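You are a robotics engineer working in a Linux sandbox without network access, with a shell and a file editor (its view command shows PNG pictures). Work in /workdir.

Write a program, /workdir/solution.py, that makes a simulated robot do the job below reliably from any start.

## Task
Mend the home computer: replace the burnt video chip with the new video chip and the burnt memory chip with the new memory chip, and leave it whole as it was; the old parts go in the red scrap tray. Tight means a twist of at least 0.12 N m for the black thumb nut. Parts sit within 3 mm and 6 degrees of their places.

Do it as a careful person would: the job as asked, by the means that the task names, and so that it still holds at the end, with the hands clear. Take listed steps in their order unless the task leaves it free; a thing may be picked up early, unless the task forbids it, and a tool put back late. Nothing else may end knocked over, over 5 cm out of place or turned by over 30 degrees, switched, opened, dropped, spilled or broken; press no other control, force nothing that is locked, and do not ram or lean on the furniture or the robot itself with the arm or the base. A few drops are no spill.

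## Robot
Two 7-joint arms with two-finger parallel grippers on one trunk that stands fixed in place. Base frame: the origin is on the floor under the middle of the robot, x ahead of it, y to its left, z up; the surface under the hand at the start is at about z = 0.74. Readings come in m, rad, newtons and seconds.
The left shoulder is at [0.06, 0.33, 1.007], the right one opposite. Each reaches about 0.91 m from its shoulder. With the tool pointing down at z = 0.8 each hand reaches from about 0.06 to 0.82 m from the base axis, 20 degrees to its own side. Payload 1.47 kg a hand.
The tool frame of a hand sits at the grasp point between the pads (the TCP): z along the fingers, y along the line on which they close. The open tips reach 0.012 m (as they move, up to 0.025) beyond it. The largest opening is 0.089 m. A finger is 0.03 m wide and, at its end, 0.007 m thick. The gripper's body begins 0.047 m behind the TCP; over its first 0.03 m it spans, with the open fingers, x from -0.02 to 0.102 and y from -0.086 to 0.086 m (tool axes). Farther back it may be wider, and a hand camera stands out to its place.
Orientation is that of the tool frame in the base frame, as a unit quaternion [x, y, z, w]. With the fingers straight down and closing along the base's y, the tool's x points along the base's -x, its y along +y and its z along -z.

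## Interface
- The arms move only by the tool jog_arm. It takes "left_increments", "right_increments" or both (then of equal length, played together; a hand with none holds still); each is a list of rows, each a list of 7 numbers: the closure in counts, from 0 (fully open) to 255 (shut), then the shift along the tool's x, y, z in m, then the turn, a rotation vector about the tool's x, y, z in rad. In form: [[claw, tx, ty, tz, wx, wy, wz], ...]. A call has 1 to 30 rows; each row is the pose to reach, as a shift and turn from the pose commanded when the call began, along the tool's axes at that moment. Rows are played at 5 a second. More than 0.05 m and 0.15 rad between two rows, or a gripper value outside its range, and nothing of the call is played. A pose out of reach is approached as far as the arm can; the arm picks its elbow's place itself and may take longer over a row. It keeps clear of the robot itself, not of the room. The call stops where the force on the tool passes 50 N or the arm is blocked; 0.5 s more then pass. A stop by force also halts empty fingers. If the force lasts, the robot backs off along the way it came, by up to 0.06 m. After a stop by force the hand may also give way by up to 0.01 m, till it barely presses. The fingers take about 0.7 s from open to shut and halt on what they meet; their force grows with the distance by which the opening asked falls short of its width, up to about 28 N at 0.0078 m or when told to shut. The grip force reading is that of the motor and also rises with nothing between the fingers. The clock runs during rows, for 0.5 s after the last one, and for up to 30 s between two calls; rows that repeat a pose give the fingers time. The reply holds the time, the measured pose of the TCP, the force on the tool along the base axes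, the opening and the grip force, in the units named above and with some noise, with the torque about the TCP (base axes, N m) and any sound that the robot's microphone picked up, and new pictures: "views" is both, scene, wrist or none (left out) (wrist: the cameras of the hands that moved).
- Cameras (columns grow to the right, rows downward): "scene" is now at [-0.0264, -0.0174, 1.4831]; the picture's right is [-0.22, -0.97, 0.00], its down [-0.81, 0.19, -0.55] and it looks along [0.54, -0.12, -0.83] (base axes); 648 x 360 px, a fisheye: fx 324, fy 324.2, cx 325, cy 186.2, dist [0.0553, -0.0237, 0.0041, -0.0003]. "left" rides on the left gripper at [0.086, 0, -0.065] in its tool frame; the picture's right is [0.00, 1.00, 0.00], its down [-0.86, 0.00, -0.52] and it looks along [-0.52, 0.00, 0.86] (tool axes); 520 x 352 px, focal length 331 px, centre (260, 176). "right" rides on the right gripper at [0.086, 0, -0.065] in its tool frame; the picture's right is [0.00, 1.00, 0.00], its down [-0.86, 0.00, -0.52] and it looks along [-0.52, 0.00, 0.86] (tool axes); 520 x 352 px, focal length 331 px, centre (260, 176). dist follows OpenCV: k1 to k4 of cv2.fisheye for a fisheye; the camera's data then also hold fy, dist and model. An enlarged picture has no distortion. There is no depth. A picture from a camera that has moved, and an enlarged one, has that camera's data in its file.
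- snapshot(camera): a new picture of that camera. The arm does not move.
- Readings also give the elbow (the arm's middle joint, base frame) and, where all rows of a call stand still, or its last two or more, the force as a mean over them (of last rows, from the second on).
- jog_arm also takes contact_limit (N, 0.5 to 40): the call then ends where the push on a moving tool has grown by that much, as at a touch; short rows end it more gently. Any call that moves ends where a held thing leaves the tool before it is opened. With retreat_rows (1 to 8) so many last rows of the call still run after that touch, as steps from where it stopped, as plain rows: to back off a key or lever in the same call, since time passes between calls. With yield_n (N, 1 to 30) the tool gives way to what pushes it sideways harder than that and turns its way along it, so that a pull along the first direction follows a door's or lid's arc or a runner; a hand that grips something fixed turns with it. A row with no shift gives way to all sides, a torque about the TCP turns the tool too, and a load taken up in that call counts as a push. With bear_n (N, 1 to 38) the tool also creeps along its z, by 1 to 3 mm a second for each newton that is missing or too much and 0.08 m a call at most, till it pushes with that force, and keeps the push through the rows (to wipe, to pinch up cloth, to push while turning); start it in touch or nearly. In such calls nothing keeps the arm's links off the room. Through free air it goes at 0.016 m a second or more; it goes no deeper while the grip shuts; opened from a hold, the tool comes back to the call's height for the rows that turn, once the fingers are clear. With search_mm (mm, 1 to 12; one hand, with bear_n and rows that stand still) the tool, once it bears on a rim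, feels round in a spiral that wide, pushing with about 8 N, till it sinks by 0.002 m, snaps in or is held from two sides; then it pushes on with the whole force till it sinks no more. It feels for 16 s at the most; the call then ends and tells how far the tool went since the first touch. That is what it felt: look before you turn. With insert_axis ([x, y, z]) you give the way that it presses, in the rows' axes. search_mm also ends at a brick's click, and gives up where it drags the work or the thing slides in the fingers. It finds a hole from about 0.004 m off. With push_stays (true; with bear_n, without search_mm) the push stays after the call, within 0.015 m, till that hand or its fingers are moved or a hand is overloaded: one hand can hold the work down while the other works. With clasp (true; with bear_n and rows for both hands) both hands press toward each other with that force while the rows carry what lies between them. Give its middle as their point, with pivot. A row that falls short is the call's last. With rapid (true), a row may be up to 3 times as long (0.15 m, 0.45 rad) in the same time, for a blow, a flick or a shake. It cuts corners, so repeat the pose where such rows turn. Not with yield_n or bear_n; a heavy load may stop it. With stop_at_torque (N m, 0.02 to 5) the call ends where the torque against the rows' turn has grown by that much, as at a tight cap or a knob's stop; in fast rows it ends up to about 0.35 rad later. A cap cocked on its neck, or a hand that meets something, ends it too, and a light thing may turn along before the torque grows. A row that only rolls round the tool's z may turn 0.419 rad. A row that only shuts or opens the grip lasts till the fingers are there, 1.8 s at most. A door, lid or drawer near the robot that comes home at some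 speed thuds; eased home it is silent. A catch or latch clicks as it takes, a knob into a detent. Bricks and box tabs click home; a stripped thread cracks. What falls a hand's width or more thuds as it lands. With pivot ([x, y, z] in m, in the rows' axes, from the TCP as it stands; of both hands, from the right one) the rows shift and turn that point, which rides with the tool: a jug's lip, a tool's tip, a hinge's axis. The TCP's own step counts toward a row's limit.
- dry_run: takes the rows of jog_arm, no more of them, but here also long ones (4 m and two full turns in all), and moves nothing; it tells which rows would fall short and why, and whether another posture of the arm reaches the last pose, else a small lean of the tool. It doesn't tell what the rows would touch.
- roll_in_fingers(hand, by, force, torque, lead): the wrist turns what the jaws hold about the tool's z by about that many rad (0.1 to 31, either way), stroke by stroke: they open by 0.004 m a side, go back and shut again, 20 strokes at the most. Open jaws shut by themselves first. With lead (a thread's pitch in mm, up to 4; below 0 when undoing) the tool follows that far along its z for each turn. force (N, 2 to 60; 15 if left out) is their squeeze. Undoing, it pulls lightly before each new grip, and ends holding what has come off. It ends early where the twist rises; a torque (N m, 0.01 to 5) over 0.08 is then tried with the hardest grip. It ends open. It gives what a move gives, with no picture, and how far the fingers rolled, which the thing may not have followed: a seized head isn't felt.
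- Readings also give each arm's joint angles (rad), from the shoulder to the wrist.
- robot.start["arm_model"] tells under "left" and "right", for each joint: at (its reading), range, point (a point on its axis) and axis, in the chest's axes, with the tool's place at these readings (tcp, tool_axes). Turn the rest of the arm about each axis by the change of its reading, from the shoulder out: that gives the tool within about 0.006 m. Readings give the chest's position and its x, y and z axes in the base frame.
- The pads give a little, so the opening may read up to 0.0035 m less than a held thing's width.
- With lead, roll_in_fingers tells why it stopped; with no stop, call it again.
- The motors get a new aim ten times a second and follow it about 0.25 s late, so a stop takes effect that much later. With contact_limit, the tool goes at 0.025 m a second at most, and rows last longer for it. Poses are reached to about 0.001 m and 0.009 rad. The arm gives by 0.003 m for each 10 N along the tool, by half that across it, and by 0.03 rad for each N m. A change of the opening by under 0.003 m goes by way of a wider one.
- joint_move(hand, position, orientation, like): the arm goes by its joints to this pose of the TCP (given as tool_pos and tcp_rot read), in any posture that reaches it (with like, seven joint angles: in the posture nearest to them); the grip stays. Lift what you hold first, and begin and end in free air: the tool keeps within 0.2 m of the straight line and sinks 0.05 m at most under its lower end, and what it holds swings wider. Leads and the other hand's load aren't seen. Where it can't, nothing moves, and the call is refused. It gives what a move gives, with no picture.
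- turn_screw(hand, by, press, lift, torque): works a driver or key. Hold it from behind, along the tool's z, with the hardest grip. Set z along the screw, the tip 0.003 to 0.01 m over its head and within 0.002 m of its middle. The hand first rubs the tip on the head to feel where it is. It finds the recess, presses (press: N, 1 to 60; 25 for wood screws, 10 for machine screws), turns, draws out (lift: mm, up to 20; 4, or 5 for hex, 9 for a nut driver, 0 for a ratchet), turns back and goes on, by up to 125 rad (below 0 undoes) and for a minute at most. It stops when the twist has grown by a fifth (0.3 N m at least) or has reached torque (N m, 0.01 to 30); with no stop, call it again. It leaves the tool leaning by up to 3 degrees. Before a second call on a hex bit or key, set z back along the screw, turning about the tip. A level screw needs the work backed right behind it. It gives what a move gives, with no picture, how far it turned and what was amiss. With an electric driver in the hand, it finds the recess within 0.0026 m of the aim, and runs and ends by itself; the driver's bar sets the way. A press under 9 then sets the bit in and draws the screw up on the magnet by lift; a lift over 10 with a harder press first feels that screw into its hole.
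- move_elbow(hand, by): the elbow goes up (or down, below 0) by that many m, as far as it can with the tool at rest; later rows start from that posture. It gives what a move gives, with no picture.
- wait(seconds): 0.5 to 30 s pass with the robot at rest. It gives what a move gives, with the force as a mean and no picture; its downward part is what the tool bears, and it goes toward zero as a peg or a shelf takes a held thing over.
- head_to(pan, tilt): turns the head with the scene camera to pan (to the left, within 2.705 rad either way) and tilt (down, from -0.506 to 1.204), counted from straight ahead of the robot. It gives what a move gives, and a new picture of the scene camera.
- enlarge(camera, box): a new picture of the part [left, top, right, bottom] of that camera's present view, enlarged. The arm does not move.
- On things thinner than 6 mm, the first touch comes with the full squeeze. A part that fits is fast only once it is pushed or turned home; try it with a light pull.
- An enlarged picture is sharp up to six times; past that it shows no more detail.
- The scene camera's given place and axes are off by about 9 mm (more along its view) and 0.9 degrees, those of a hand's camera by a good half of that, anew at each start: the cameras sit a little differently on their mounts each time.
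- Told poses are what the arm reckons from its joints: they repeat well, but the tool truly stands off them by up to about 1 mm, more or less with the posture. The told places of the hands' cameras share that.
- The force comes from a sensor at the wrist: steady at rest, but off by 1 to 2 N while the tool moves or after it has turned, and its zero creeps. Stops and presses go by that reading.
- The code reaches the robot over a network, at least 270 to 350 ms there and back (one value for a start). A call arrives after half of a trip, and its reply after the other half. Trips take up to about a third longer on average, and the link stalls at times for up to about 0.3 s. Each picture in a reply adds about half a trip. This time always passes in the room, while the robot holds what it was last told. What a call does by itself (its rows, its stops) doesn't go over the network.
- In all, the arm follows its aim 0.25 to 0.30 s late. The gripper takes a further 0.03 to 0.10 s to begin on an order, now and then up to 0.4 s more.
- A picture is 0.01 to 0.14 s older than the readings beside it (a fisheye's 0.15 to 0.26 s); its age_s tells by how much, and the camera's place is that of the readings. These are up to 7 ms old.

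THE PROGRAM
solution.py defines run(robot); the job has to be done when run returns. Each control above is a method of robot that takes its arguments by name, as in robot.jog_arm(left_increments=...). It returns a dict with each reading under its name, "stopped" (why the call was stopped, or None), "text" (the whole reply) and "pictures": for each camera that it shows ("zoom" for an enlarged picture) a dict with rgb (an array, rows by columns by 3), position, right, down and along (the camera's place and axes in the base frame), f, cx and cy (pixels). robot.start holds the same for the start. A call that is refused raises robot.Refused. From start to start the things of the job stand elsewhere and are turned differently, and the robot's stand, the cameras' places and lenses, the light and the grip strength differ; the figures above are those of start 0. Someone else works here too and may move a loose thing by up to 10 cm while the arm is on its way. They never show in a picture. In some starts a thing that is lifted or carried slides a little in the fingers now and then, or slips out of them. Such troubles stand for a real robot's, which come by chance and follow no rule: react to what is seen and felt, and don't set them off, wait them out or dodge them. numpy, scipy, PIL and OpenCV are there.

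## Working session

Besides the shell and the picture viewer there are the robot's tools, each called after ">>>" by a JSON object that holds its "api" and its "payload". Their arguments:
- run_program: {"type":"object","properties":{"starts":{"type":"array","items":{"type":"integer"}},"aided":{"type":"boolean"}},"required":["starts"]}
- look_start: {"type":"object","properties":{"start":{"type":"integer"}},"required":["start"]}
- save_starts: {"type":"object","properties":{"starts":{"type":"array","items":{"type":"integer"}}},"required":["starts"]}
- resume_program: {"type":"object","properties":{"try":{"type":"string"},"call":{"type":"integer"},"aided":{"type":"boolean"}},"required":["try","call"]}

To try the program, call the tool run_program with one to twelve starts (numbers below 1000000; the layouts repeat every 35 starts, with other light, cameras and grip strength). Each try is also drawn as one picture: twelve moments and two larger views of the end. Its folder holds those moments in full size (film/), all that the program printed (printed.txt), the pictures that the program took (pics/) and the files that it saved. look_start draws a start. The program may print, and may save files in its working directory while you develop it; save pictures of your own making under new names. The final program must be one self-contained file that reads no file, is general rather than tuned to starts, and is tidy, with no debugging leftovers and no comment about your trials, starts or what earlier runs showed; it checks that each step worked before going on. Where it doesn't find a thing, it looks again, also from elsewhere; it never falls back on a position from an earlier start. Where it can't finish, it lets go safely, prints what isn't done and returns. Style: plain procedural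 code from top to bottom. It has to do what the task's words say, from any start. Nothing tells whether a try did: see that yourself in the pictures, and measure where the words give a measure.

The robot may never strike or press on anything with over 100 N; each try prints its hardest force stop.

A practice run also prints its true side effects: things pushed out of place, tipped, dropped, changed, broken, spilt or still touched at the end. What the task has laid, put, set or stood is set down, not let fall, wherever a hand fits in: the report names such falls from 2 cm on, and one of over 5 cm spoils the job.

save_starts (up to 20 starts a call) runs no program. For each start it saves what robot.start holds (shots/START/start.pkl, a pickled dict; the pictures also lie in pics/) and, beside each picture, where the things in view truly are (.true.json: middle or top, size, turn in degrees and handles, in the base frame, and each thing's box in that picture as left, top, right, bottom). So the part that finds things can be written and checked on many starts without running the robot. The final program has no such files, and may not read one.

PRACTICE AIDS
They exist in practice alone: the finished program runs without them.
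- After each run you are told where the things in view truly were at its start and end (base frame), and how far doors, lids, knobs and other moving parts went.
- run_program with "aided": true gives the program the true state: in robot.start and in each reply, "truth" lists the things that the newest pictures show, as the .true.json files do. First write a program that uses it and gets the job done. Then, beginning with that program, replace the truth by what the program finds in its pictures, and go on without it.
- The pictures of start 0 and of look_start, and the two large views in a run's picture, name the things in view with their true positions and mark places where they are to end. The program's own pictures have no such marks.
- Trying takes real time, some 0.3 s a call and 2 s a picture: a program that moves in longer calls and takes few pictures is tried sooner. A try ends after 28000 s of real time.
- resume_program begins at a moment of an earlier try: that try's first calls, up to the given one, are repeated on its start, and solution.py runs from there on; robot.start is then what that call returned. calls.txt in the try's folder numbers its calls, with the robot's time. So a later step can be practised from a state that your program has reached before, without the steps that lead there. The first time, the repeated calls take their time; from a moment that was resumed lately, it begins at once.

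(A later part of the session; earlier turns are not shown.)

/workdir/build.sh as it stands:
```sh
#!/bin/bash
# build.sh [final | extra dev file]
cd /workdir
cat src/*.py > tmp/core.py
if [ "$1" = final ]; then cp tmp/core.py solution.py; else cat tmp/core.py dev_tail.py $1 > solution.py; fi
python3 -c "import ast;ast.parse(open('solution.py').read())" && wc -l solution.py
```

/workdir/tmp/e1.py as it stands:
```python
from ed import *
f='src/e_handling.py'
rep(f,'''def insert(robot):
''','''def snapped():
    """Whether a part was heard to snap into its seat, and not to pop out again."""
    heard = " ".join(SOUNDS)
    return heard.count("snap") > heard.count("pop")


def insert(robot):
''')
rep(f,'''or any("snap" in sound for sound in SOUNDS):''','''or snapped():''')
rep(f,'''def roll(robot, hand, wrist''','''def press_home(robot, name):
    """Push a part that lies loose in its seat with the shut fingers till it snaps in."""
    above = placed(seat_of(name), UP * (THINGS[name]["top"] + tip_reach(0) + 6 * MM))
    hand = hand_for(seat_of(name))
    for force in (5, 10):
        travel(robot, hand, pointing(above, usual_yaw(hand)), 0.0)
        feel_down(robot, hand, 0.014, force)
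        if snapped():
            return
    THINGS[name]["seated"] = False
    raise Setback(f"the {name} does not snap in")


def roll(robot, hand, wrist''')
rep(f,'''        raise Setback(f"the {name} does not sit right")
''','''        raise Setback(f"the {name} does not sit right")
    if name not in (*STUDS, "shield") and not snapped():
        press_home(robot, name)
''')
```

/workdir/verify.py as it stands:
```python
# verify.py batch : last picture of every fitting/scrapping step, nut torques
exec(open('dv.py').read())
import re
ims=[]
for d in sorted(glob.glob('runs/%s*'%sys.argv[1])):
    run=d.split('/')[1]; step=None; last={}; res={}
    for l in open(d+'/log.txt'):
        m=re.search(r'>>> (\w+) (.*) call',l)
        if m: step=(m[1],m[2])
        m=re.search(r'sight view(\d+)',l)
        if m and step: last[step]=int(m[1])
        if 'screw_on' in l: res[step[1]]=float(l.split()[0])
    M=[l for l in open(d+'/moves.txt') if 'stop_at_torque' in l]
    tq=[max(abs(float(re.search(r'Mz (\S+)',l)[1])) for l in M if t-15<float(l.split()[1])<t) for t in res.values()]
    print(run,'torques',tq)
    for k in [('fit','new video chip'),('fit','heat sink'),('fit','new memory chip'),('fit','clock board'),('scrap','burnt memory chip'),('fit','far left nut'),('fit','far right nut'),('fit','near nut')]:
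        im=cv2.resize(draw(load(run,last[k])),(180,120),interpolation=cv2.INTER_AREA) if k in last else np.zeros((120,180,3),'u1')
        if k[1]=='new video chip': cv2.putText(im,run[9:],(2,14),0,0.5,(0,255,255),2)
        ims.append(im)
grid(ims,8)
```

```bash
cd /workdir && cat src/d_finding.py
```

```text
# ---------------------------------------------------------------- finding things

ALL_ROUND = np.arange(-180, 180, 15) * DEG
SIDES_TO_LOOK_FROM = itertools.cycle(np.array([0, 60, 15, 75, 30]) * DEG)
SURVEYS = []  # the head's view of the bench at the start, and once the shield is off


def hidden_by(view, names):
    """The pixels that those of the named things take up whose place is sure."""
    return paint([project(view, placed(THINGS[name]["pose"], corners_of(THINGS[name]["shapes"])))
                  for name in names if THINGS[name]["sure"]], view["clear"].shape) > 0


def look(robot, hand, name=None, pose=None, margin=0.0):
    """A picture from a hand at rest; with a name, enlarged round that thing at pose.

    The nuts are all alike, so in the picture of one the others are left out.
    """
    check = note(robot.wait(seconds=0.5))
    if HELD:
        check_hold(robot, check, tool_of(hand))
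    if name is None:
        return view_from(robot.snapshot(camera=hand)["pictures"][hand], hand)
    whole = FIRST_VIEW[hand]
    pose = whole["tool"] @ between(tool_of(hand), pose)
    pixels = project(whole, placed(pose, THINGS[name]["bounds"]))
    size = np.array(whole["clear"].shape[::-1])
    share = min(((np.ptp(pixels, axis=0) + 2 * margin * pixels_per_metre(whole, pose)) / size).max(), 1)
    corner = np.clip((pixels.min(axis=0) + pixels.max(axis=0) - share * size) / 2, 0, (1 - share) * size)
    window = [int(value) for value in (*corner, *(corner + share * size))]
    view = view_from(robot.enlarge(camera=hand, box=window)["pictures"]["zoom"], hand)
    if name in STUDS:
        view["clear"] &= ~hidden_by(view, [other for other in STUDS if other != name])
    return view


def survey(robot):
    """With the arms out of the way, the head's view of the bench, then of its two halves."""
    for hand in SIDE:
        rest(robot, hand)
    note(robot.head_to(pan=0.0, tilt=0.9))
    note(robot.wait(seconds=0.5))
    return [view_from(robot.enlarge(camera="scene", box=window)["pictures"]["zoom"], "scene")
            for window in ([165, 26, 485, 346], [150, 90, 350, 290], [300, 90, 500, 290])]


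def stances(name, pose):
    """The pose, then the other ways in which the thing may lie at that place."""
    shapes = THINGS[name]["shapes"]
    corners, poses = corners_of(shapes), [pose]
    for tilt in THINGS[name]["tilts"]:
        other = frame(middle_of(shapes, pose), np.array(tilt) * DEG) @ frame(-middle_of(shapes, frame()))
        if abs(other[2, :3] - pose[2, :3]).max() > 0.1:
            sag = placed(pose, corners)[:, 2].min() - placed(other, corners)[:, 2].min()
            poses.append(moved(other, UP * sag))
    return poses


def seen_at(view, pixel, z):
    """The point at height z that the view shows at this pixel."""
    eye = eye_of(view)
    ray = eye[:3, :3] @ np.append((pixel - view["centre"]) / view["f"], 1)
    return eye[:3, 3] + ray * (z - eye[2, 3]) / ray[2]


def aimed_at(view):
    """The place on the bench that the view is centred on."""
    return frame(seen_at(view, np.array(view["clear"].shape[::-1]) / 2, BENCH_Z))


def explained(view, name, pose):
    """Whether what the view shows at pose is known to be a different part."""
    others = [middle_of(thing["shapes"], thing["pose"]) for other, thing in THINGS.items()
              if other not in (name, "shield") and "seat" in thing and thing["sure"]]
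    others += [placed(THINGS["computer"]["pose"], np.array([x, y, 18]) * MM) for x, y, _, _ in OTHER_CHIPS]
    gaps = project(view, np.array(others)) - project(view, middle_of(THINGS[name]["shapes"], pose))
    return np.linalg.norm(gaps, axis=1).min() < 0.011 * pixels_per_metre(view, pose)


def worth_a_look(poses):
    """Those of the poses that lie in the open round the computer, and not where an earlier one does."""
    kept = []
    for pose in poses:
        if (apart(pose, THINGS["computer"]["pose"]) < WORK_RADIUS
                and clearance(BENCH["heights"], frame(pose[:3, 3]), [UP * 0.01]) > 0
                and all(apart(pose, other) > 0.025 for other in kept)):
            kept.append(pose)
    return kept


def candidates(views, name, tumbled):
    """Poses at which the views show something like the thing, best first."""
    shapes, found = THINGS[name]["shapes"], []
    for view in views:
        middle = aimed_at(view)
        reach = min(0.6 * view["clear"].shape[1] / pixels_per_metre(view, middle), 0.42)
        spots = [entry for stance in (stances(name, middle) if tumbled else [middle])
                 for entry in spot(view, shapes, stance, reach, np.pi, 6)]
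        if tumbled and name.endswith("chip"):
            spots += [(0.5 + score, pose)
                      for score, pose in spot_pins(view, shapes, middle[:3, 3] + UP * 0.012, 0.7 * reach)]
        found += [(score, pose) for score, pose in spots if score > 0.4 and not explained(view, name, pose)]
    return worth_a_look(pose for _, pose in sorted(found, key=first, reverse=True))


def changes(view, name):
    """Places at which the head sees something new that is no other part, nearest the thing first."""
    before = SURVEYS[0 if THINGS["shield"]["seated"] else -1]
    changed = np.linalg.norm(tones(view["rgb"]) - tones(before["rgb"]), axis=2) > 0.15
    known = hidden_by(view, [other for other in THINGS if "seat" in THINGS[other] and other not in (name, "shield")])
    changed = np.uint8(changed) & ~cv2.dilate(np.uint8(known), np.ones((7, 7)))
    _, _, stats, centres = cv2.connectedComponentsWithStats(cv2.erode(changed, np.ones((2, 2))))
    poses = []
    for centre in centres[1:][stats[1:, cv2.CC_STAT_AREA] > 12]:
        ray = (seen_at(view, centre, BENCH_Z + height) for height in np.arange(57, 0, -4) * MM)
        place = next(place for place in ray if place[2] < ground_at(place, name) + 8 * MM)
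        poses.append(frame(place - UP * 5 * MM))
    last = THINGS["computer" if THINGS[name]["pose"] is None else name]["pose"]
    return worth_a_look(sorted(poses, key=lambda pose: apart(pose, last)))


def map_bench(view):
    """Map the wide even patches round the computer: there is nothing lying on those.

    Well beside or behind the computer, any wide patch that isn't one of them is taken to stand high.
    """
    offsets = BENCH["places"] - THINGS["computer"]["pose"][:3, 3]
    ground, valid = from_above(view, frame(MAP_MIDDLE), MAP_REACH, MAP_CELL)
    ground = cv2.GaussianBlur(ground, (0, 0), 1.0)
    step = np.sqrt((np.array(np.gradient(ground, axis=(0, 1))) ** 2).sum(axis=(0, 3)))
    even = cv2.erode(np.uint8((step < 0.025) & valid), np.ones((5, 5)))
    _, patches, stats, _ = cv2.connectedComponentsWithStats(even, connectivity=4)
    near = set(patches[np.linalg.norm(offsets, axis=2) < CLUTTER_ASIDE]) - {0}
    wide = [patch for patch in near if stats[patch, cv2.CC_STAT_AREA] * MAP_CELL ** 2 > 0.03]
    BENCH["bare"] = np.uint8(np.isin(patches, wide))
    clutter = cv2.morphologyEx(valid & ~BENCH["bare"], cv2.MORPH_OPEN, np.ones((17, 17)))
    BENCH["heights"] = np.float32(BENCH_Z + clutter * np.maximum(
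        CLUTTER_HEIGHT * (abs(offsets[..., 1]) > CLUTTER_ASIDE), SHEET_SLOPE * (offsets[..., 0] - SHEET_BEHIND)))


def hover(robot, hand, name, pose, yaw, back=0.0):
    """Bring the hand's camera over a thing, as near as the things round it allow."""
    place = pose[:3, 3] + UP * (THINGS[name]["top"] + 0.055)
    place[0] = min(place[0], FARTHEST_LOOKOUT) - back
    goal = in_reach(hand, pointing(place, yaw))
    opening = None if HELD else FULL_OPENING
    room = clearance(height_map(12 * MM), goal, hand_points(opening or 0.0))
    travel(robot, hand, moved(goal, UP * max(0.02 - room, 0)), opening)


def best_stance(views, name, pose):
    """The pose, or a way of lying round the same middle that fits the views better."""
    shapes = THINGS[name]["shapes"]
    score = np.mean([quality(view, shapes, pose) for view in views])
    middle = frame(middle_of(shapes, pose), UP * yaw_of(pose))
    for tilt, turn in itertools.product(THINGS[name]["tilts"], ALL_ROUND[::2]):
        if score < BEYOND_DOUBT:
            trial = middle @ frame(turn=UP * turn) @ frame(turn=np.array(tilt) * DEG)
            trial = refine(views, shapes, trial @ frame(-middle_of(shapes, frame())), FREE)
            rival = np.mean([quality(view, shapes, trial) for view in views])
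            score, pose = max((score, pose), (rival, trial), key=first)
    return score, pose


def examine(robot, name, guess, sure=False):
    """Measure a thing near guess with a hand's camera; None if it isn't there.

    One view will do for a thing that is still where it surely was; else two are combined.
    """
    hand, shapes, enough = hand_for(guess), THINGS[name]["shapes"], THINGS[name]["enough"]
    views, poses, turn = [], [], 0.0 if sure else next(SIDES_TO_LOOK_FROM)
    for back in (0.0, 0.03):
        hover(robot, hand, name, guess, usual_yaw(hand) + SIDE[hand] * turn, back)
        view = look(robot, hand, name, guess, 0.03)
        if views:
            pose = sight(view, shapes, [guess], 0.02, 15 * DEG)
        else:
            pose = sight(view, shapes, stances(name, guess), 0.03, np.pi)
        score = quality(view, shapes, pose)
        if sure and not views:
            still = refine([view], shapes, guess, FLAT)
            if quality(view, shapes, still) > max(enough, score - 0.05):
                return still
        if score < enough - 0.2:
            return None
        views.append(view)
        poses.append(pose)
        guess, turn = pose, turn + 60 * DEG
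    score, pose = best_stance(views, name, combine(views, shapes, poses, guess, FREE))
    alike = [sum(likeness(view, kind, pose) for view in views) for kind in (shapes, *THINGS[name]["rivals"])]
    if score < enough or np.argmax(alike) > 0 or (name.endswith("chip") and tilt_of(pose) > 65 * DEG):
        return None
    pose = levelled(pose, 6 * DEG if THINGS[name]["tilts"] else np.pi)
    gap = clearance(height_map(0, name), pose, corners_of(shapes))
    if abs(gap) < 3 * MM and tilt_of(pose) < DEG and not THINGS[name].get("seated"):
        pose = refine(views, shapes, moved(pose, -UP * gap), FLAT)
    return pose


def examine_pins(robot, name, guess):
    """Measure an overturned chip near guess from three sides; None if it isn't there."""
    hand, shapes, views = hand_for(guess), THINGS[name]["shapes"], []
    for turn in np.array([0, 65, 130]) * DEG:
        hover(robot, hand, name, guess, usual_yaw(hand) + SIDE[hand] * turn)
        views.append(look(robot, hand, name, guess, 0.04))
    spots = sorted(spot_pins(views[0], shapes, middle_of(shapes, guess), 0.03), key=first, reverse=True)
    spots = [pose for _, pose in spots if not explained(views[0], name, pose)]
    score, pose = max((combine_pins(views, shapes, pose) for pose in spots[:3]), key=first, default=(0, None))
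    if score < 0.25:
        return None
    flat = overturned(shapes, middle_of(shapes, pose), yaw_of(pose))[3]
    gap = clearance(height_map(0, name), flat, lattice(THINGS[name]["bounds"] * [1, 0.5, 1], 4 * MM))
    return moved(flat, -UP * gap) if abs(gap) < 2.5 * MM and angle_between(flat, pose) < 16 * DEG else pose


def guesses(robot, name):
    """Places at which to look for a thing: where it was, then from ever wider searches."""
    last, computer = THINGS[name]["pose"], THINGS["computer"]["pose"]
    stations = [] if last is None else [last]
    yield from stations
    if not HELD:
        views = survey(robot)
        yield from changes(views[0], name)[:10] + candidates(views[1:], name, False)[:2]
        stations += [computer @ frame((x, y, 0)) for x, y in (
            (0, 0.12), (0, -0.05), (-0.17, 0.14), (-0.17, -0.12), (0.15, 0.12), (0.15, -0.1))]
    for station in stations:
        hand, height = hand_for(station), 0.08 if HELD else 0.15
        goal = pointing(at_height(station, BENCH_Z + height)[:3, 3], usual_yaw(hand))
        travel(robot, hand, goal, None if HELD else FULL_OPENING)
        yield from candidates([look(robot, hand)], name, True)[:2]


def locate(robot, name):
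    """Measure where a thing is now, searching for it if it isn't where it was."""
    thing = THINGS[name]
    for count, guess in enumerate(guesses(robot, name)):
        pose = examine(robot, name, guess, thing["sure"] and not count)
        if pose is None and name.endswith("chip"):
            pose = examine_pins(robot, name, guess)
        if pose is not None:
            thing.update(pose=pose, sure=True)
            return pose
    thing["sure"] = False
    raise Setback(f"the {name} is nowhere to be seen")


def feel_height(robot, hand, computer):
    """Touch the shield's top to learn at what height this hand truly is."""
    spot = placed(computer, np.array([-48 * SIDE[hand], 0, SHIELD_TOP + 30]) * MM)
    travel(robot, hand, pointing(spot + UP * tip_reach(0), usual_yaw(hand)), 0.0)
    for _ in range(3):
        touched = feel_down(robot, hand, 0.04, 4)
        tips = placed(tool_of(hand), np.vstack(finger_blocks(0)))[:, 2].min()
        error = BENCH_Z + SHIELD_TOP * MM - tips
        if touched and abs(error) < 8 * MM:
            BIAS[hand][2] += error
            AIM[hand] = moved(AIM[hand], UP * error)
            return
    raise Setback(f"the {hand} hand did not feel the shield")


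def calibrate(robot, hand):
    """Find how the hand's camera sits on its mount from views of the shut computer.

    Gives the computer's pose as this hand reckons it.
    """
    shapes, computer = shut_computer_shapes(), THINGS["computer"]["pose"]
    views, poses = [], []
    for x, y, height, turn in ((0, 0, 130, 0), (-35, -35, 100, -30), (30, 35, 100, 0), (-20, 30, 120, 75),
                               (-20, -10, 110, 150), (-30, 10, 140, 120), (0, -20, 140, 40), (-10, 20, 150, -15)):
        place = computer[:3, 3] + np.array([x, y * SIDE[hand], height]) * MM
        travel(robot, hand, pointing(place, usual_yaw(hand) + SIDE[hand] * turn * DEG), FULL_OPENING)
        view = look(robot, hand)
        by_slots = sight(view, shifted(shield_shapes(), 0, 0, 12), [computer], 0.05, 15 * DEG)
        pose = sight(view, shapes, [by_slots, computer], 0.05, 15 * DEG)
        if support(view, shapes, pose) < 0.75:
            continue
        if not views:
            computer = THINGS["computer"]["pose"] = at_height(levelled(pose), BENCH_Z)
            before = BIAS[hand].copy()
            feel_height(robot, hand, computer)
            view["told"] = moved(view["told"], BIAS[hand] - before)
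        views.append(view)
        poses.append(pose)
        if len(views) >= 5:
            agreed = combine(views, shapes, poses, computer, FLAT, hand)
            if sum(support(view, shapes, agreed) > 0.7 for view in views) >= 5:
                return agreed
            LENS[hand] = np.zeros(7)
    raise Setback(f"the {hand} hand does not see the computer well")


def place_computer(pose):
    """Enter the computer at this pose, with its parts in their seats."""
    THINGS["computer"].update(pose=pose, sure=True)
    for name, thing in THINGS.items():
        if "seat" in thing and not name.startswith("new"):
            thing.update(pose=seat_of(name), sure=True, seated=True)


def get_bearings(robot):
    """Find the computer, bring all cameras into agreement on it, and spot the loose things."""
    views, shapes = survey(robot), shut_computer_shapes()
    score, seen = spot(views[0], shapes, aimed_at(views[0]), 0.4, np.pi, 1)[0]
    if score < 0.3:
        raise Setback("the computer is nowhere to be seen")
    place_computer(seen)
    main = hand_for(seen)
    other = next(hand for hand in SIDE if hand != main)
    reckoned = calibrate(robot, other)
    place_computer(reckoned)
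    place_computer(calibrate(robot, main))
    computer = THINGS["computer"]["pose"]
    BIAS[other] += (computer - reckoned)[:3, 3]
    AIM[other] = moved(AIM[other], (computer - reckoned)[:3, 3])
    BIAS["scene"] += (computer - seen)[:3, 3]
    for view in views:
        view["told"] = moved(view["told"], (computer - seen)[:3, 3])
    map_bench(views[0])
    SURVEYS.append(views[0])
    for name, thing in THINGS.items():
        if thing["pose"] is None:
            thing["pose"] = next(iter(candidates(views[1:], name, False)), None)
```

```bash
cd /workdir && sed -i "s/^rep(f,/rep(/" tmp/e1.py && PYTHONPATH=. python3 tmp/e1.py; ./build.sh; grep -n "press_home\|snapped" solution.py
```

```text
1872 solution.py
1570:def snapped():
1601:            if height < home + 1.5 * MM or snapped():
1607:def press_home(robot, name):
1614:        if snapped():
1727:    if name not in (*STUDS, "shield") and not snapped():
1728:        press_home(robot, name)
1856:for _f in ('changes', 'candidates', 'plan_proper_grip', 'plan_any_grip', 'plan_tray_place', 'plan_free_place', 'insert', 'unscrew', 'screw_on', 'tighten', 'press_home'): spy(_f)
```

>>> {"api": "run_program", "payload": {"starts": [140,141,142,143,144,145,146,147,148,150,152,153]}}

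```text
start 140: the program ran to its end; ended at 1252 s after 625 calls; force stops 0; side effects: none; picture: runs/030_start140/film.png
truly, at the start (base frame, m): tin shield middle [0.665, 0.018, 0.777], turned -90.0 degrees; new video chip middle [0.53, -0.008, 0.745], turned -166.0 degrees; new memory chip middle [0.854, 0.099, 0.75], turned -134.0 degrees; sound chip middle [0.627, -0.096, 0.758], turned -90.0 degrees; system chip middle [0.663, -0.096, 0.758], turned -90.0 degrees; black thumb nut middle [0.713, 0.08, 0.791], turned -90.0 degrees; black thumb nut middle [0.713, -0.044, 0.791], turned -90.0 degrees; black thumb nut middle [0.617, -0.044, 0.791], turned -90.0 degrees; scrap top [0.814, -0.099, 0.744], turned -6.0 degrees; control panel middle [0.69, -0.285, 0.753], turned 0.0 degrees; panel rest middle [0.69, -0.285, 0.746], turned 0.0 degrees
truly, at the end (base frame, m): tin shield middle [0.666, 0.018, 0.777], turned -90.0 degrees; new video chip middle [0.701, 0.022, 0.758], turned -90.0 degrees; sound chip middle [0.627, -0.096, 0.758], turned -90.0 degrees; system chip middle [0.663, -0.096, 0.758], turned -90.0 degrees; black thumb nut middle [0.713, 0.08, 0.791], turned -111.0 degrees; black thumb nut middle [0.713, -0.044, 0.791], turned -160.0 degrees; black thumb nut middle [0.617, -0.044, 0.791], turned 119.0 degrees; scrap top [0.815, -0.098, 0.744], turned -6.0 degrees; yellow cloth middle [0.663, 0.555, 0.76], its own corners [[0.559, 0.598, 0.75], [0.601, 0.516, 0.741], [0.716, 0.466, 0.741], [0.685, 0.623, 0.742]], 23% lying open; arcade stick case middle [0.665, -0.53, 0.771], turned -90.0 degrees; folded black t-shirt middle [0.492, 0.841, 0.775], turned -89.0 degrees; thumb nut middle [0.825, -0.64, 0.748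], turned 90.0 degrees; stall tray middle [0.555, 0.845, 0.754], turned -90.0 degrees; encoder board middle [0.825, -0.505, 0.745], turned -90.0 degrees; sticker box middle [0.815, 0.76, 0.755], turned -95.0 degrees; lever unit middle [0.825, -0.405, 0.781], turned -90.0 degrees
1251 Both chips are replaced and the computer is shut again.

start 141: the program ran to its end; ended at 1225 s after 609 calls; force stops 0; side effects: none; picture: runs/030_start141/film.png
truly, at the start (base frame, m): tin shield middle [0.665, 0.068, 0.777], turned -90.0 degrees; new video chip middle [0.501, 0.001, 0.745], turned -175.0 degrees; new memory chip middle [0.735, 0.258, 0.745], turned -81.0 degrees; sound chip middle [0.627, -0.046, 0.758], turned -90.0 degrees; system chip middle [0.663, -0.046, 0.758], turned -90.0 degrees; black thumb nut middle [0.713, 0.13, 0.791], turned -90.0 degrees; black thumb nut middle [0.713, 0.006, 0.791], turned -90.0 degrees; black thumb nut middle [0.617, 0.006, 0.791], turned -90.0 degrees; scrap top [0.824, -0.019, 0.744], turned 15.0 degrees; control panel middle [0.69, -0.235, 0.753], turned 0.0 degrees; panel rest middle [0.69, -0.235, 0.746], turned 0.0 degrees
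truly, at the end (base frame, m): tin shield middle [0.665, 0.068, 0.777], turned -90.0 degrees; new video chip middle [0.701, 0.072, 0.758], turned -90.0 degrees; sound chip middle [0.627, -0.046, 0.758], turned -90.0 degrees; system chip middle [0.663, -0.046, 0.758], turned -90.0 degrees; black thumb nut middle [0.713, 0.006, 0.791], turned -24.0 degrees; black thumb nut middle [0.617, 0.006, 0.791], turned -174.0 degrees; burnt video chip middle [0.809, -0.027, 0.749], turned -46.0 degrees; scrap top [0.824, -0.019, 0.744], turned 15.0 degrees; yellow cloth middle [0.663, 0.605, 0.76], its own corners [[0.559, 0.648, 0.75], [0.601, 0.566, 0.741], [0.716, 0.516, 0.741], [0.685, 0.673, 0.742]], 23% lying open; arcade stick case middle [0.665, -0.48, 0.771], turned -90.0 degrees; encoder board middle [0.825, -0.455, 0.745], turned -90.0 degrees; folded black t-shirt middle [0.492, 0.891, 0.775], turned -89.0 degrees; ball top middle [0.885, -0.58, 0.756], turned 90.0 degrees; stall tray middle [0.555, 0.895, 0.754], turned -90.0 degrees; folded black t-shirt middle [0.502, 0.895, 0.754], turned -91.0 degrees; lever unit middle [0.825, -0.355, 0.781], turned -90.0 degrees
794 Setback: the shield slipped out of the fingers
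1225 Both chips are replaced and the computer is shut again.

start 142: the program ran to its end; ended at 1476 s after 772 calls; force stops 0; side effects: none; picture: runs/030_start142/film.png
truly, at the start (base frame, m): tin shield middle [0.615, 0.018, 0.777], turned -90.0 degrees; new video chip middle [0.834, 0.099, 0.748], turned -119.0 degrees; new memory chip middle [0.753, 0.054, 0.745], turned -127.0 degrees; sound chip middle [0.577, -0.096, 0.758], turned -90.0 degrees; system chip middle [0.613, -0.096, 0.758], turned -90.0 degrees; black thumb nut middle [0.663, 0.08, 0.791], turned -90.0 degrees; black thumb nut middle [0.663, -0.044, 0.791], turned -90.0 degrees; black thumb nut middle [0.567, -0.044, 0.791], turned -90.0 degrees; scrap top [0.79, -0.085, 0.744], turned -90.0 degrees; control panel middle [0.64, -0.285, 0.753], turned 0.0 degrees; panel rest middle [0.64, -0.285, 0.746], turned 0.0 degrees
truly, at the end (base frame, m): tin shield middle [0.615, 0.019, 0.777], turned -90.0 degrees; sound chip middle [0.577, -0.096, 0.758], turned -90.0 degrees; system chip middle [0.613, -0.096, 0.758], turned -90.0 degrees; black thumb nut middle [0.663, -0.044, 0.791], turned -86.0 degrees; black thumb nut middle [0.567, -0.044, 0.791], turned -174.0 degrees; burnt video chip middle [0.791, -0.101, 0.749], turned -120.0 degrees; scrap top [0.79, -0.085, 0.744], turned -90.0 degrees; yellow cloth middle [0.613, 0.555, 0.76], its own corners [[0.509, 0.598, 0.75], [0.551, 0.516, 0.741], [0.666, 0.466, 0.741], [0.635, 0.623, 0.742]], 23% lying open; arcade stick case middle [0.615, -0.53, 0.771], turned -90.0 degrees; thumb nut middle [0.775, -0.585, 0.748], turned 90.0 degrees; thumb nut middle [0.775, -0.64, 0.748], turned 90.0 degrees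; encoder board middle [0.775, -0.505, 0.745], turned -90.0 degrees; lever unit middle [0.775, -0.405, 0.781], turned -90.0 degrees; sticker box middle [0.765, 0.76, 0.755], turned -95.0 degrees; ball top middle [0.835, -0.63, 0.756], turned 90.0 degrees; stall tray middle [0.505, 0.845, 0.754], turned -90.0 degrees
398 Setback: the shield slipped out of the fingers
972 Setback: the far left nut slipped out of the fingers
1476 Both chips are replaced and the computer is shut again.

start 143: the program ran to its end; ended at 1290 s after 637 calls; force stops 0; side effects: none; picture: runs/030_start143/film.png
truly, at the start (base frame, m): tin shield middle [0.565, 0.018, 0.777], turned -90.0 degrees; new video chip middle [0.696, 0.074, 0.748], turned 123.0 degrees; new memory chip middle [0.385, -0.014, 0.745], turned 155.0 degrees; sound chip middle [0.527, -0.096, 0.758], turned -90.0 degrees; system chip middle [0.563, -0.096, 0.758], turned -90.0 degrees; black thumb nut middle [0.613, 0.08, 0.791], turned -90.0 degrees; black thumb nut middle [0.613, -0.044, 0.791], turned -90.0 degrees; black thumb nut middle [0.517, -0.044, 0.791], turned -90.0 degrees; scrap top [0.74, -0.085, 0.744], turned -90.0 degrees; control panel middle [0.59, -0.285, 0.753], turned 0.0 degrees; panel rest middle [0.59, -0.285, 0.746], turned 0.0 degrees
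truly, at the end (base frame, m): tin shield middle [0.565, 0.018, 0.777], turned -91.0 degrees; new memory chip middle [0.53, 0.024, 0.758], turned -90.0 degrees; sound chip middle [0.527, -0.096, 0.758], turned -90.0 degrees; system chip middle [0.563, -0.096, 0.758], turned -90.0 degrees; black thumb nut middle [0.613, -0.044, 0.791], turned -152.0 degrees; black thumb nut middle [0.517, -0.044, 0.791], turned 152.0 degrees; burnt video chip middle [0.74, -0.103, 0.749], turned -120.0 degrees; scrap top [0.74, -0.085, 0.744], turned -90.0 degrees; yellow cloth middle [0.563, 0.555, 0.76], its own corners [[0.459, 0.598, 0.75], [0.501, 0.516, 0.741], [0.616, 0.466, 0.741], [0.585, 0.623, 0.742]], 23% lying open; arcade stick case middle [0.565, -0.53, 0.771], turned -90.0 degrees; thumb nut middle [0.725, -0.585, 0.748], turned 90.0 degrees; thumb nut middle [0.725, -0.64, 0.748], turned 90.0 degrees; encoder board middle [0.725, -0.505, 0.745], turned -90.0 degrees; shaft sleeve middle [0.78, -0.56, 0.759], turned 90.0 degrees; ball top middle [0.785, -0.63, 0.756], turned 90.0 degrees; lever unit middle [0.725, -0.405, 0.781], turned -90.0 degrees
682 Setback: the clock board slipped out of the fingers
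1290 Both chips are replaced and the computer is shut again.

start 144: the program ran to its end; ended at 1121 s after 578 calls; force stops 0; side effects: none; picture: runs/030_start144/film.png
truly, at the start (base frame, m): tin shield middle [0.615, 0.068, 0.777], turned -90.0 degrees; new video chip middle [0.698, 0.203, 0.745], turned -132.0 degrees; new memory chip middle [0.494, 0.096, 0.745], turned -22.0 degrees; sound chip middle [0.577, -0.046, 0.758], turned -90.0 degrees; system chip middle [0.613, -0.046, 0.758], turned -90.0 degrees; black thumb nut middle [0.663, 0.13, 0.791], turned -90.0 degrees; black thumb nut middle [0.663, 0.006, 0.791], turned -90.0 degrees; black thumb nut middle [0.567, 0.006, 0.791], turned -90.0 degrees; scrap top [0.79, -0.035, 0.744], turned -90.0 degrees; control panel middle [0.64, -0.235, 0.753], turned 0.0 degrees; panel rest middle [0.64, -0.235, 0.746], turned 0.0 degrees
truly, at the end (base frame, m): tin shield middle [0.616, 0.068, 0.777], turned -90.0 degrees; new memory chip middle [0.58, 0.074, 0.758], turned -90.0 degrees; sound chip middle [0.577, -0.046, 0.758], turned -90.0 degrees; system chip middle [0.613, -0.046, 0.758], turned -90.0 degrees; black thumb nut middle [0.663, 0.006, 0.791], turned -93.0 degrees; black thumb nut middle [0.567, 0.006, 0.791], turned -163.0 degrees; scrap top [0.79, -0.035, 0.744], turned -90.0 degrees; yellow cloth middle [0.613, 0.605, 0.76], its own corners [[0.509, 0.648, 0.75], [0.552, 0.566, 0.741], [0.666, 0.516, 0.741], [0.635, 0.672, 0.742]], 23% lying open; arcade stick case middle [0.615, -0.48, 0.771], turned -90.0 degrees; thumb nut middle [0.775, -0.59, 0.748], turned 90.0 degrees; encoder board middle [0.775, -0.455, 0.745], turned -90.0 degrees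; ball top middle [0.835, -0.58, 0.756], turned 90.0 degrees; lever unit middle [0.775, -0.355, 0.781], turned -90.0 degrees; sticker box middle [0.765, 0.81, 0.755], turned -95.0 degrees; folded black t-shirt middle [0.442, 0.89, 0.775], turned -89.0 degrees; stall tray middle [0.505, 0.895, 0.754], turned -90.0 degrees
1120 Both chips are replaced and the computer is shut again.

start 145: the program ran to its end; ended at 1310 s after 672 calls; force stops 0; side effects: none; picture: runs/030_start145/film.png
truly, at the start (base frame, m): tin shield middle [0.565, -0.032, 0.777], turned -90.0 degrees; new video chip middle [0.679, 0.104, 0.745], turned 103.0 degrees; new memory chip middle [0.643, -0.226, 0.745], turned 152.0 degrees; sound chip middle [0.527, -0.146, 0.758], turned -90.0 degrees; system chip middle [0.563, -0.146, 0.758], turned -90.0 degrees; black thumb nut middle [0.613, 0.03, 0.791], turned -90.0 degrees; black thumb nut middle [0.613, -0.094, 0.791], turned -90.0 degrees; black thumb nut middle [0.517, -0.094, 0.791], turned -90.0 degrees; scrap top [0.74, -0.135, 0.744], turned -90.0 degrees; control panel middle [0.59, -0.335, 0.753], turned 0.0 degrees; panel rest middle [0.59, -0.335, 0.746], turned 0.0 degrees; chip pad middle [0.74, 0.005, 0.744], turned -90.0 degrees
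truly, at the end (base frame, m): tin shield middle [0.566, -0.032, 0.777], turned -90.0 degrees; new memory chip middle [0.53, -0.026, 0.758], turned -90.0 degrees; sound chip middle [0.527, -0.146, 0.758], turned -90.0 degrees; system chip middle [0.563, -0.146, 0.758], turned -90.0 degrees; black thumb nut middle [0.613, -0.094, 0.791], turned 19.0 degrees; black thumb nut middle [0.517, -0.094, 0.791], turned 109.0 degrees; burnt video chip middle [0.738, -0.116, 0.749], turned -126.0 degrees; scrap top [0.74, -0.135, 0.744], turned -90.0 degrees; arcade stick case middle [0.565, -0.58, 0.771], turned -90.0 degrees; yellow cloth middle [0.563, 0.505, 0.76], its own corners [[0.459, 0.548, 0.75], [0.501, 0.466, 0.741], [0.616, 0.416, 0.741], [0.585, 0.573, 0.742]], 23% lying open; encoder board middle [0.725, -0.555, 0.745], turned -90.0 degrees; thumb nut middle [0.725, -0.635, 0.748], turned 90.0 degrees; thumb nut middle [0.725, -0.69, 0.748], turned 90.0 degrees; lever unit middle [0.725, -0.455, 0.781], turned -90.0 degrees; sticker box middle [0.715, 0.71, 0.755], turned -95.0 degrees; shaft sleeve middle [0.78, -0.61, 0.759], turned 90.0 degrees
1310 Both chips are replaced and the computer is shut again.

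start 146: the program ran to its end; ended at 1357 s after 680 calls; force stops 0; side effects: none; picture: runs/030_start146/film.png
truly, at the start (base frame, m): tin shield middle [0.565, -0.082, 0.777], turned -90.0 degrees; new video chip middle [0.797, -0.069, 0.745], turned -82.0 degrees; new memory chip middle [0.699, -0.008, 0.752], turned 112.0 degrees; sound chip middle [0.527, -0.196, 0.758], turned -90.0 degrees; system chip middle [0.563, -0.196, 0.758], turned -90.0 degrees; black thumb nut middle [0.613, -0.02, 0.791], turned -90.0 degrees; black thumb nut middle [0.613, -0.144, 0.791], turned -90.0 degrees; black thumb nut middle [0.517, -0.144, 0.791], turned -90.0 degrees; scrap top [0.699, -0.223, 0.744], turned -86.0 degrees; control panel middle [0.59, -0.385, 0.753], turned 0.0 degrees; panel rest middle [0.59, -0.385, 0.746], turned 0.0 degrees; chip pad middle [0.722, -0.042, 0.744], turned -79.0 degrees; red scrap tray middle [0.699, -0.223, 0.751], turned -86.0 degrees; arcade stick case middle [0.565, -0.63, 0.771], turned -90.0 degrees; yellow cloth middle [0.563, 0.455, 0.76], its own corners [[0.459, 0.498, 0.75], [0.501, 0.416, 0.741], [0.616, 0.366, 0.741], [0.585, 0.523, 0.742]], 23% lying open; lever unit middle [0.725, -0.505, 0.781], turned -90.0 degrees
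truly, at the end (base frame, m): tin shield middle [0.565, -0.082, 0.777], turned -90.0 degrees; sound chip middle [0.527, -0.196, 0.758], turned -90.0 degrees; system chip middle [0.563, -0.196, 0.758], turned -90.0 degrees; black thumb nut middle [0.613, -0.144, 0.791], turned 139.0 degrees; black thumb nut middle [0.517, -0.144, 0.791], turned 125.0 degrees; burnt video chip middle [0.698, -0.204, 0.749], turned -120.0 degrees; scrap top [0.699, -0.223, 0.744], turned -86.0 degrees; arcade stick case middle [0.565, -0.63, 0.771], turned -90.0 degrees; yellow cloth middle [0.563, 0.455, 0.76], its own corners [[0.459, 0.498, 0.75], [0.501, 0.416, 0.741], [0.616, 0.366, 0.741], [0.585, 0.523, 0.742]], 23% lying open; sticker box middle [0.715, 0.66, 0.755], turned -95.0 degrees; encoder board middle [0.725, -0.605, 0.745], turned -90.0 degrees; lever unit middle [0.725, -0.505, 0.781], turned -90.0 degrees; control panel middle [0.59, -0.385, 0.753], turned 0.0 degrees; thumb nut middle [0.725, -0.685, 0.748], turned 90.0 degrees; stall tray middle [0.455, 0.745, 0.754], turned -90.0 degrees; panel rest middle [0.59, -0.385, 0.746], turned 0.0 degrees
1357 Both chips are replaced and the computer is shut again.

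start 147: the program ran to its end; ended at 1291 s after 662 calls; force stops 0; side effects: none; picture: runs/030_start147/film.png
truly, at the start (base frame, m): tin shield middle [0.665, 0.018, 0.777], turned -90.0 degrees; new video chip middle [0.789, 0.132, 0.745], turned 32.0 degrees; new memory chip middle [0.6, 0.15, 0.745], turned 76.0 degrees; sound chip middle [0.627, -0.096, 0.758], turned -90.0 degrees; system chip middle [0.663, -0.096, 0.758], turned -90.0 degrees; black thumb nut middle [0.713, 0.08, 0.791], turned -90.0 degrees; black thumb nut middle [0.713, -0.044, 0.791], turned -90.0 degrees; black thumb nut middle [0.617, -0.044, 0.791], turned -90.0 degrees; scrap top [0.84, -0.085, 0.744], turned -90.0 degrees; control panel middle [0.69, -0.285, 0.753], turned 0.0 degrees; panel rest middle [0.69, -0.285, 0.746], turned 0.0 degrees
truly, at the end (base frame, m): tin shield middle [0.665, 0.018, 0.777], turned -90.0 degrees; sound chip middle [0.627, -0.096, 0.758], turned -90.0 degrees; system chip middle [0.663, -0.096, 0.758], turned -90.0 degrees; black thumb nut middle [0.713, -0.044, 0.791], turned -159.0 degrees; black thumb nut middle [0.617, -0.044, 0.791], turned 123.0 degrees; scrap top [0.84, -0.085, 0.744], turned -90.0 degrees; yellow cloth middle [0.663, 0.555, 0.76], its own corners [[0.559, 0.598, 0.75], [0.601, 0.516, 0.741], [0.716, 0.466, 0.741], [0.685, 0.623, 0.742]], 23% lying open; arcade stick case middle [0.665, -0.53, 0.771], turned -90.0 degrees; folded black t-shirt middle [0.492, 0.841, 0.775], turned -89.0 degrees; stall tray middle [0.555, 0.845, 0.754], turned -90.0 degrees; encoder board middle [0.825, -0.505, 0.745], turned -90.0 degrees; lever unit middle [0.825, -0.405, 0.781], turned -90.0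 degrees; sticker box middle [0.815, 0.76, 0.755], turned -95.0 degrees; control panel middle [0.69, -0.285, 0.753], turned 0.0 degrees; ball top middle [0.885, -0.63, 0.756], turned 90.0 degrees; panel rest middle [0.69, -0.285, 0.746], turned 0.0 degrees
899 Setback: the far left nut slipped out of the fingers
1290 Both chips are replaced and the computer is shut again.

start 148: the program ran to its end; ended at 1222 s after 648 calls; force stops 0; side effects: none; picture: runs/030_start148/film.png
truly, at the start (base frame, m): tin shield middle [0.565, 0.118, 0.777], turned -90.0 degrees; new video chip middle [0.788, 0.218, 0.745], turned -140.0 degrees; new memory chip middle [0.697, 0.109, 0.748], turned -164.0 degrees; sound chip middle [0.527, 0.004, 0.758], turned -90.0 degrees; system chip middle [0.563, 0.004, 0.758], turned -90.0 degrees; black thumb nut middle [0.613, 0.18, 0.791], turned -90.0 degrees; black thumb nut middle [0.613, 0.056, 0.791], turned -90.0 degrees; black thumb nut middle [0.517, 0.056, 0.791], turned -90.0 degrees; scrap top [0.74, 0.015, 0.744], turned -90.0 degrees; control panel middle [0.59, -0.185, 0.753], turned 0.0 degrees; panel rest middle [0.59, -0.185, 0.746], turned 0.0 degrees; arcade stick case middle [0.565, -0.43, 0.771], turned -90.0 degrees; chip pad middle [0.74, 0.155, 0.744], turned -90.0 degrees; lever unit middle [0.725, -0.305, 0.781], turned -90.0 degrees
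truly, at the end (base frame, m): tin shield middle [0.565, 0.118, 0.777], turned -90.0 degrees; sound chip middle [0.527, 0.004, 0.758], turned -90.0 degrees; system chip middle [0.563, 0.004, 0.758], turned -90.0 degrees; black thumb nut middle [0.613, 0.056, 0.791], turned 141.0 degrees; black thumb nut middle [0.517, 0.056, 0.791], turned 155.0 degrees; burnt video chip middle [0.739, -0.011, 0.749], turned -133.0 degrees; scrap top [0.74, 0.015, 0.744], turned -90.0 degrees; yellow cloth middle [0.563, 0.655, 0.76], its own corners [[0.459, 0.698, 0.75], [0.501, 0.616, 0.741], [0.616, 0.566, 0.741], [0.585, 0.723, 0.742]], 23% lying open; arcade stick case middle [0.565, -0.43, 0.771], turned -90.0 degrees; thumb nut middle [0.725, -0.54, 0.748], turned 90.0 degrees; ball top middle [0.785, -0.53, 0.756], turned 90.0 degrees; encoder board middle [0.725, -0.405, 0.745], turned -90.0 degrees; lever unit middle [0.725, -0.305, 0.781], turned -90.0 degrees; arcade stick leaflet middle [0.939, -0.46, 0.873], turned -90.0 degrees; black t-shirt middle [0.923, 0.735, 0.776], its own corners (two of the hem, then the upper outer ends) [[0.844, 0.73, 0.745], [0.916, 0.738, 0.745], [0.972, 0.636, 0.745], [0.868, 0.811, 0.745]], the middle of its top edge [1.007, 0.712, 0.749], 20% lying open; grey washing tub middle [0.92, 0.725, 0.782], turned -90.0 degrees
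1222 Both chips are replaced and the computer is shut again.

start 150: the program ran to its end; ended at 1205 s after 611 calls; force stops 0; side effects: none; picture: runs/030_start150/film.png
truly, at the start (base frame, m): tin shield middle [0.615, 0.018, 0.777], turned -90.0 degrees; new video chip middle [0.817, 0.023, 0.749], turned -177.0 degrees; new memory chip middle [0.771, 0.138, 0.745], turned -14.0 degrees; sound chip middle [0.577, -0.096, 0.758], turned -90.0 degrees; system chip middle [0.613, -0.096, 0.758], turned -90.0 degrees; black thumb nut middle [0.663, 0.08, 0.791], turned -90.0 degrees; black thumb nut middle [0.663, -0.044, 0.791], turned -90.0 degrees; black thumb nut middle [0.567, -0.044, 0.791], turned -90.0 degrees; scrap top [0.815, -0.053, 0.744], turned -179.0 degrees; control panel middle [0.64, -0.285, 0.753], turned 0.0 degrees; panel rest middle [0.64, -0.285, 0.746], turned 0.0 degrees
truly, at the end (base frame, m): tin shield middle [0.616, 0.019, 0.777], turned -90.0 degrees; sound chip middle [0.577, -0.096, 0.758], turned -90.0 degrees; system chip middle [0.613, -0.096, 0.758], turned -90.0 degrees; black thumb nut middle [0.663, -0.044, 0.791], turned -72.0 degrees; black thumb nut middle [0.567, -0.044, 0.791], turned -173.0 degrees; burnt video chip middle [0.798, -0.05, 0.749], turned -119.0 degrees; scrap top [0.815, -0.053, 0.744], turned -179.0 degrees; yellow cloth middle [0.613, 0.555, 0.76], its own corners [[0.509, 0.598, 0.75], [0.551, 0.516, 0.741], [0.666, 0.466, 0.741], [0.635, 0.623, 0.742]], 23% lying open; arcade stick case middle [0.615, -0.53, 0.771], turned -90.0 degrees; thumb nut middle [0.775, -0.585, 0.748], turned 90.0 degrees; thumb nut middle [0.775, -0.64, 0.748], turned 90.0 degrees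; encoder board middle [0.775, -0.505, 0.745], turned -90.0 degrees; folded black t-shirt middle [0.442, 0.84, 0.775], turned -89.0 degrees; stall tray middle [0.505, 0.845, 0.754], turned -90.0 degrees; sticker box middle [0.765, 0.76, 0.755], turned -95.0 degrees; lever unit middle [0.775, -0.405, 0.781], turned -90.0 degrees
1205 Both chips are replaced and the computer is shut again.

start 152: the program ran to its end; ended at 1245 s after 628 calls; force stops 0; side effects: none; picture: runs/030_start152/film.png
truly, at the start (base frame, m): tin shield middle [0.665, 0.068, 0.777], turned -90.0 degrees; new video chip middle [0.767, -0.093, 0.745], turned -85.0 degrees; new memory chip middle [0.764, 0.199, 0.745], turned -91.0 degrees; sound chip middle [0.627, -0.046, 0.758], turned -90.0 degrees; system chip middle [0.663, -0.046, 0.758], turned -90.0 degrees; black thumb nut middle [0.713, 0.13, 0.791], turned -90.0 degrees; black thumb nut middle [0.713, 0.006, 0.791], turned -90.0 degrees; black thumb nut middle [0.617, 0.006, 0.791], turned -90.0 degrees; scrap top [0.84, -0.035, 0.744], turned -90.0 degrees
truly, at the end (base frame, m): tin shield middle [0.665, 0.068, 0.777], turned -90.0 degrees; new video chip middle [0.701, 0.072, 0.758], turned -90.0 degrees; sound chip middle [0.627, -0.046, 0.758], turned -90.0 degrees; system chip middle [0.663, -0.046, 0.758], turned -90.0 degrees; black thumb nut middle [0.713, 0.13, 0.791], turned -168.0 degrees; black thumb nut middle [0.713, 0.006, 0.791], turned -67.0 degrees; black thumb nut middle [0.617, 0.006, 0.791], turned -179.0 degrees; scrap top [0.84, -0.035, 0.744], turned -90.0 degrees; yellow cloth middle [0.663, 0.605, 0.76], its own corners [[0.559, 0.648, 0.75], [0.601, 0.566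, 0.741], [0.716, 0.516, 0.741], [0.685, 0.673, 0.742]], 23% lying open; arcade stick case middle [0.665, -0.48, 0.771], turned -90.0 degrees; encoder board middle [0.825, -0.455, 0.745], turned -90.0 degrees; folded black t-shirt middle [0.492, 0.891, 0.775], turned -89.0 degrees; stall tray middle [0.555, 0.895, 0.754], turned -90.0 degrees; folded black t-shirt middle [0.502, 0.895, 0.754], turned -91.0 degrees; ball top middle [0.885, -0.58, 0.756], turned 90.0 degrees; sticker box middle [0.815, 0.81, 0.755], turned -95.0 degrees
471 Setback: the burnt video chip slipped out of the fingers
1245 Both chips are replaced and the computer is shut again.

start 153: the program ran to its end; ended at 1524 s after 776 calls; force stops 0; side effects: none; picture: runs/030_start153/film.png
truly, at the start (base frame, m): tin shield middle [0.615, 0.018, 0.777], turned -90.0 degrees; new video chip middle [0.709, 0.185, 0.745], turned -149.0 degrees; new memory chip middle [0.83, 0.082, 0.751], turned 12.0 degrees; sound chip middle [0.577, -0.096, 0.758], turned -90.0 degrees; system chip middle [0.613, -0.096, 0.758], turned -90.0 degrees; black thumb nut middle [0.663, 0.08, 0.791], turned -90.0 degrees; black thumb nut middle [0.663, -0.044, 0.791], turned -90.0 degrees; black thumb nut middle [0.567, -0.044, 0.791], turned -90.0 degrees; scrap top [0.784, -0.069, 0.744], turned 38.0 degrees; control panel middle [0.64, -0.285, 0.753], turned 0.0 degrees; panel rest middle [0.64, -0.285, 0.746], turned 0.0 degrees
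truly, at the end (base frame, m): tin shield middle [0.615, 0.017, 0.777], turned -90.0 degrees; sound chip middle [0.577, -0.096, 0.758], turned -90.0 degrees; system chip middle [0.613, -0.096, 0.758], turned -90.0 degrees; black thumb nut middle [0.663, -0.044, 0.791], turned -90.0 degrees; black thumb nut middle [0.567, -0.044, 0.791], turned -179.0 degrees; scrap top [0.784, -0.07, 0.744], turned 38.0 degrees; yellow cloth middle [0.613, 0.555, 0.76], its own corners [[0.509, 0.598, 0.75], [0.551, 0.516, 0.741], [0.666, 0.466, 0.741], [0.635, 0.623, 0.742]], 23% lying open; arcade stick case middle [0.615, -0.53, 0.771], turned -90.0 degrees; thumb nut middle [0.775, -0.585, 0.748], turned 90.0 degrees; thumb nut middle [0.775, -0.64, 0.748], turned 90.0 degrees; encoder board middle [0.775, -0.505, 0.745], turned -90.0 degrees; folded black t-shirt middle [0.442, 0.84, 0.775], turned -89.0 degrees; sticker box middle [0.765, 0.76, 0.755], turned -95.0 degrees; lever unit middle [0.775, -0.405, 0.781], turned -90.0 degrees; ball top middle [0.835, -0.63, 0.756], turned 90.0 degrees; stall tray middle [0.505, 0.845, 0.754], turned -90.0 degrees
1524 Both chips are replaced and the computer is shut again.
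```

```bash
cd /workdir; for d in runs/030*; do echo ${d:5} $(grep -o 'heard: [a-z, ]*' $d/moves.txt | sed 's/heard: //' | tr -d ' ' | tr '\n' ' ') '|' $(grep ' tighten ' $d/log.txt | awk '{print $3 ":" $NF}' | tr '\n' ' ') $(grep -c press_home $d/log.txt); done; python3 verify.py 030 | tail -3
```

```text
030_start140 pop pop snap snap pop pop snap snap | left:0.2700 right:0.2360 right:0.2940 0
030_start141 pop pop snap snap pop pop snap snap | left:0.1780 left:0.2160 left:0.1960 0
030_start142 pop pop snap snap pop pop snap snap | left:0.1260 left:0.0540 left:0.0620 left:0.0860 left:0.1360 left:0.1760 left:0.1560 left:0.1740 0
030_start143 pop pop snap snap pop pop snap snap | left:0.2700 left:0.2620 left:0.2040 0
030_start144 pop pop snap snap pop pop snap snap | left:0.2400 left:0.2480 left:0.2480 0
030_start145 pop pop snap snap pop pop snap pop snap snap | right:0.2600 right:0.1800 right:0.2700 1
030_start146 pop pop snap snap pop pop snap snap | left:0.2180 right:0.2320 right:0.2280 0
030_start147 pop pop snap snap pop pop snap snap | left:0.1840 right:0.2680 right:0.2400 0
030_start148 pop pop snap snap pop pop snap snap | left:0.2140 left:0.2320 left:0.2720 1
030_start150 pop pop snap snap pop pop snap snap | left:0.2760 left:0.2460 left:0.2620 0
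030_start152 pop pop snap snap pop pop snap snap | left:0.1920 left:0.2840 left:0.2560 0
030_start153 pop pop snap snap pop pop snap snap | left:0.2260 left:0.2440 left:0.2880 0Traceback (most recent call last):
  File "/workdir/verify.py", line 14, in <module>
    tq=[max(abs(float(re.search(r'Mz (\S+)',l)[1])) for l in M if t-15<float(l.split()[1])<t) for t in res.values()]
        ~~~^^^^^^^^^^^^^^^^^^^^^^^^^^^^^^^^^^^^^^^^^^^^^^^^^^^^^^^^^^^^^^^^^^^^^^^^^^^^^^^^^^
ValueError: max() iterable argument is empty
```

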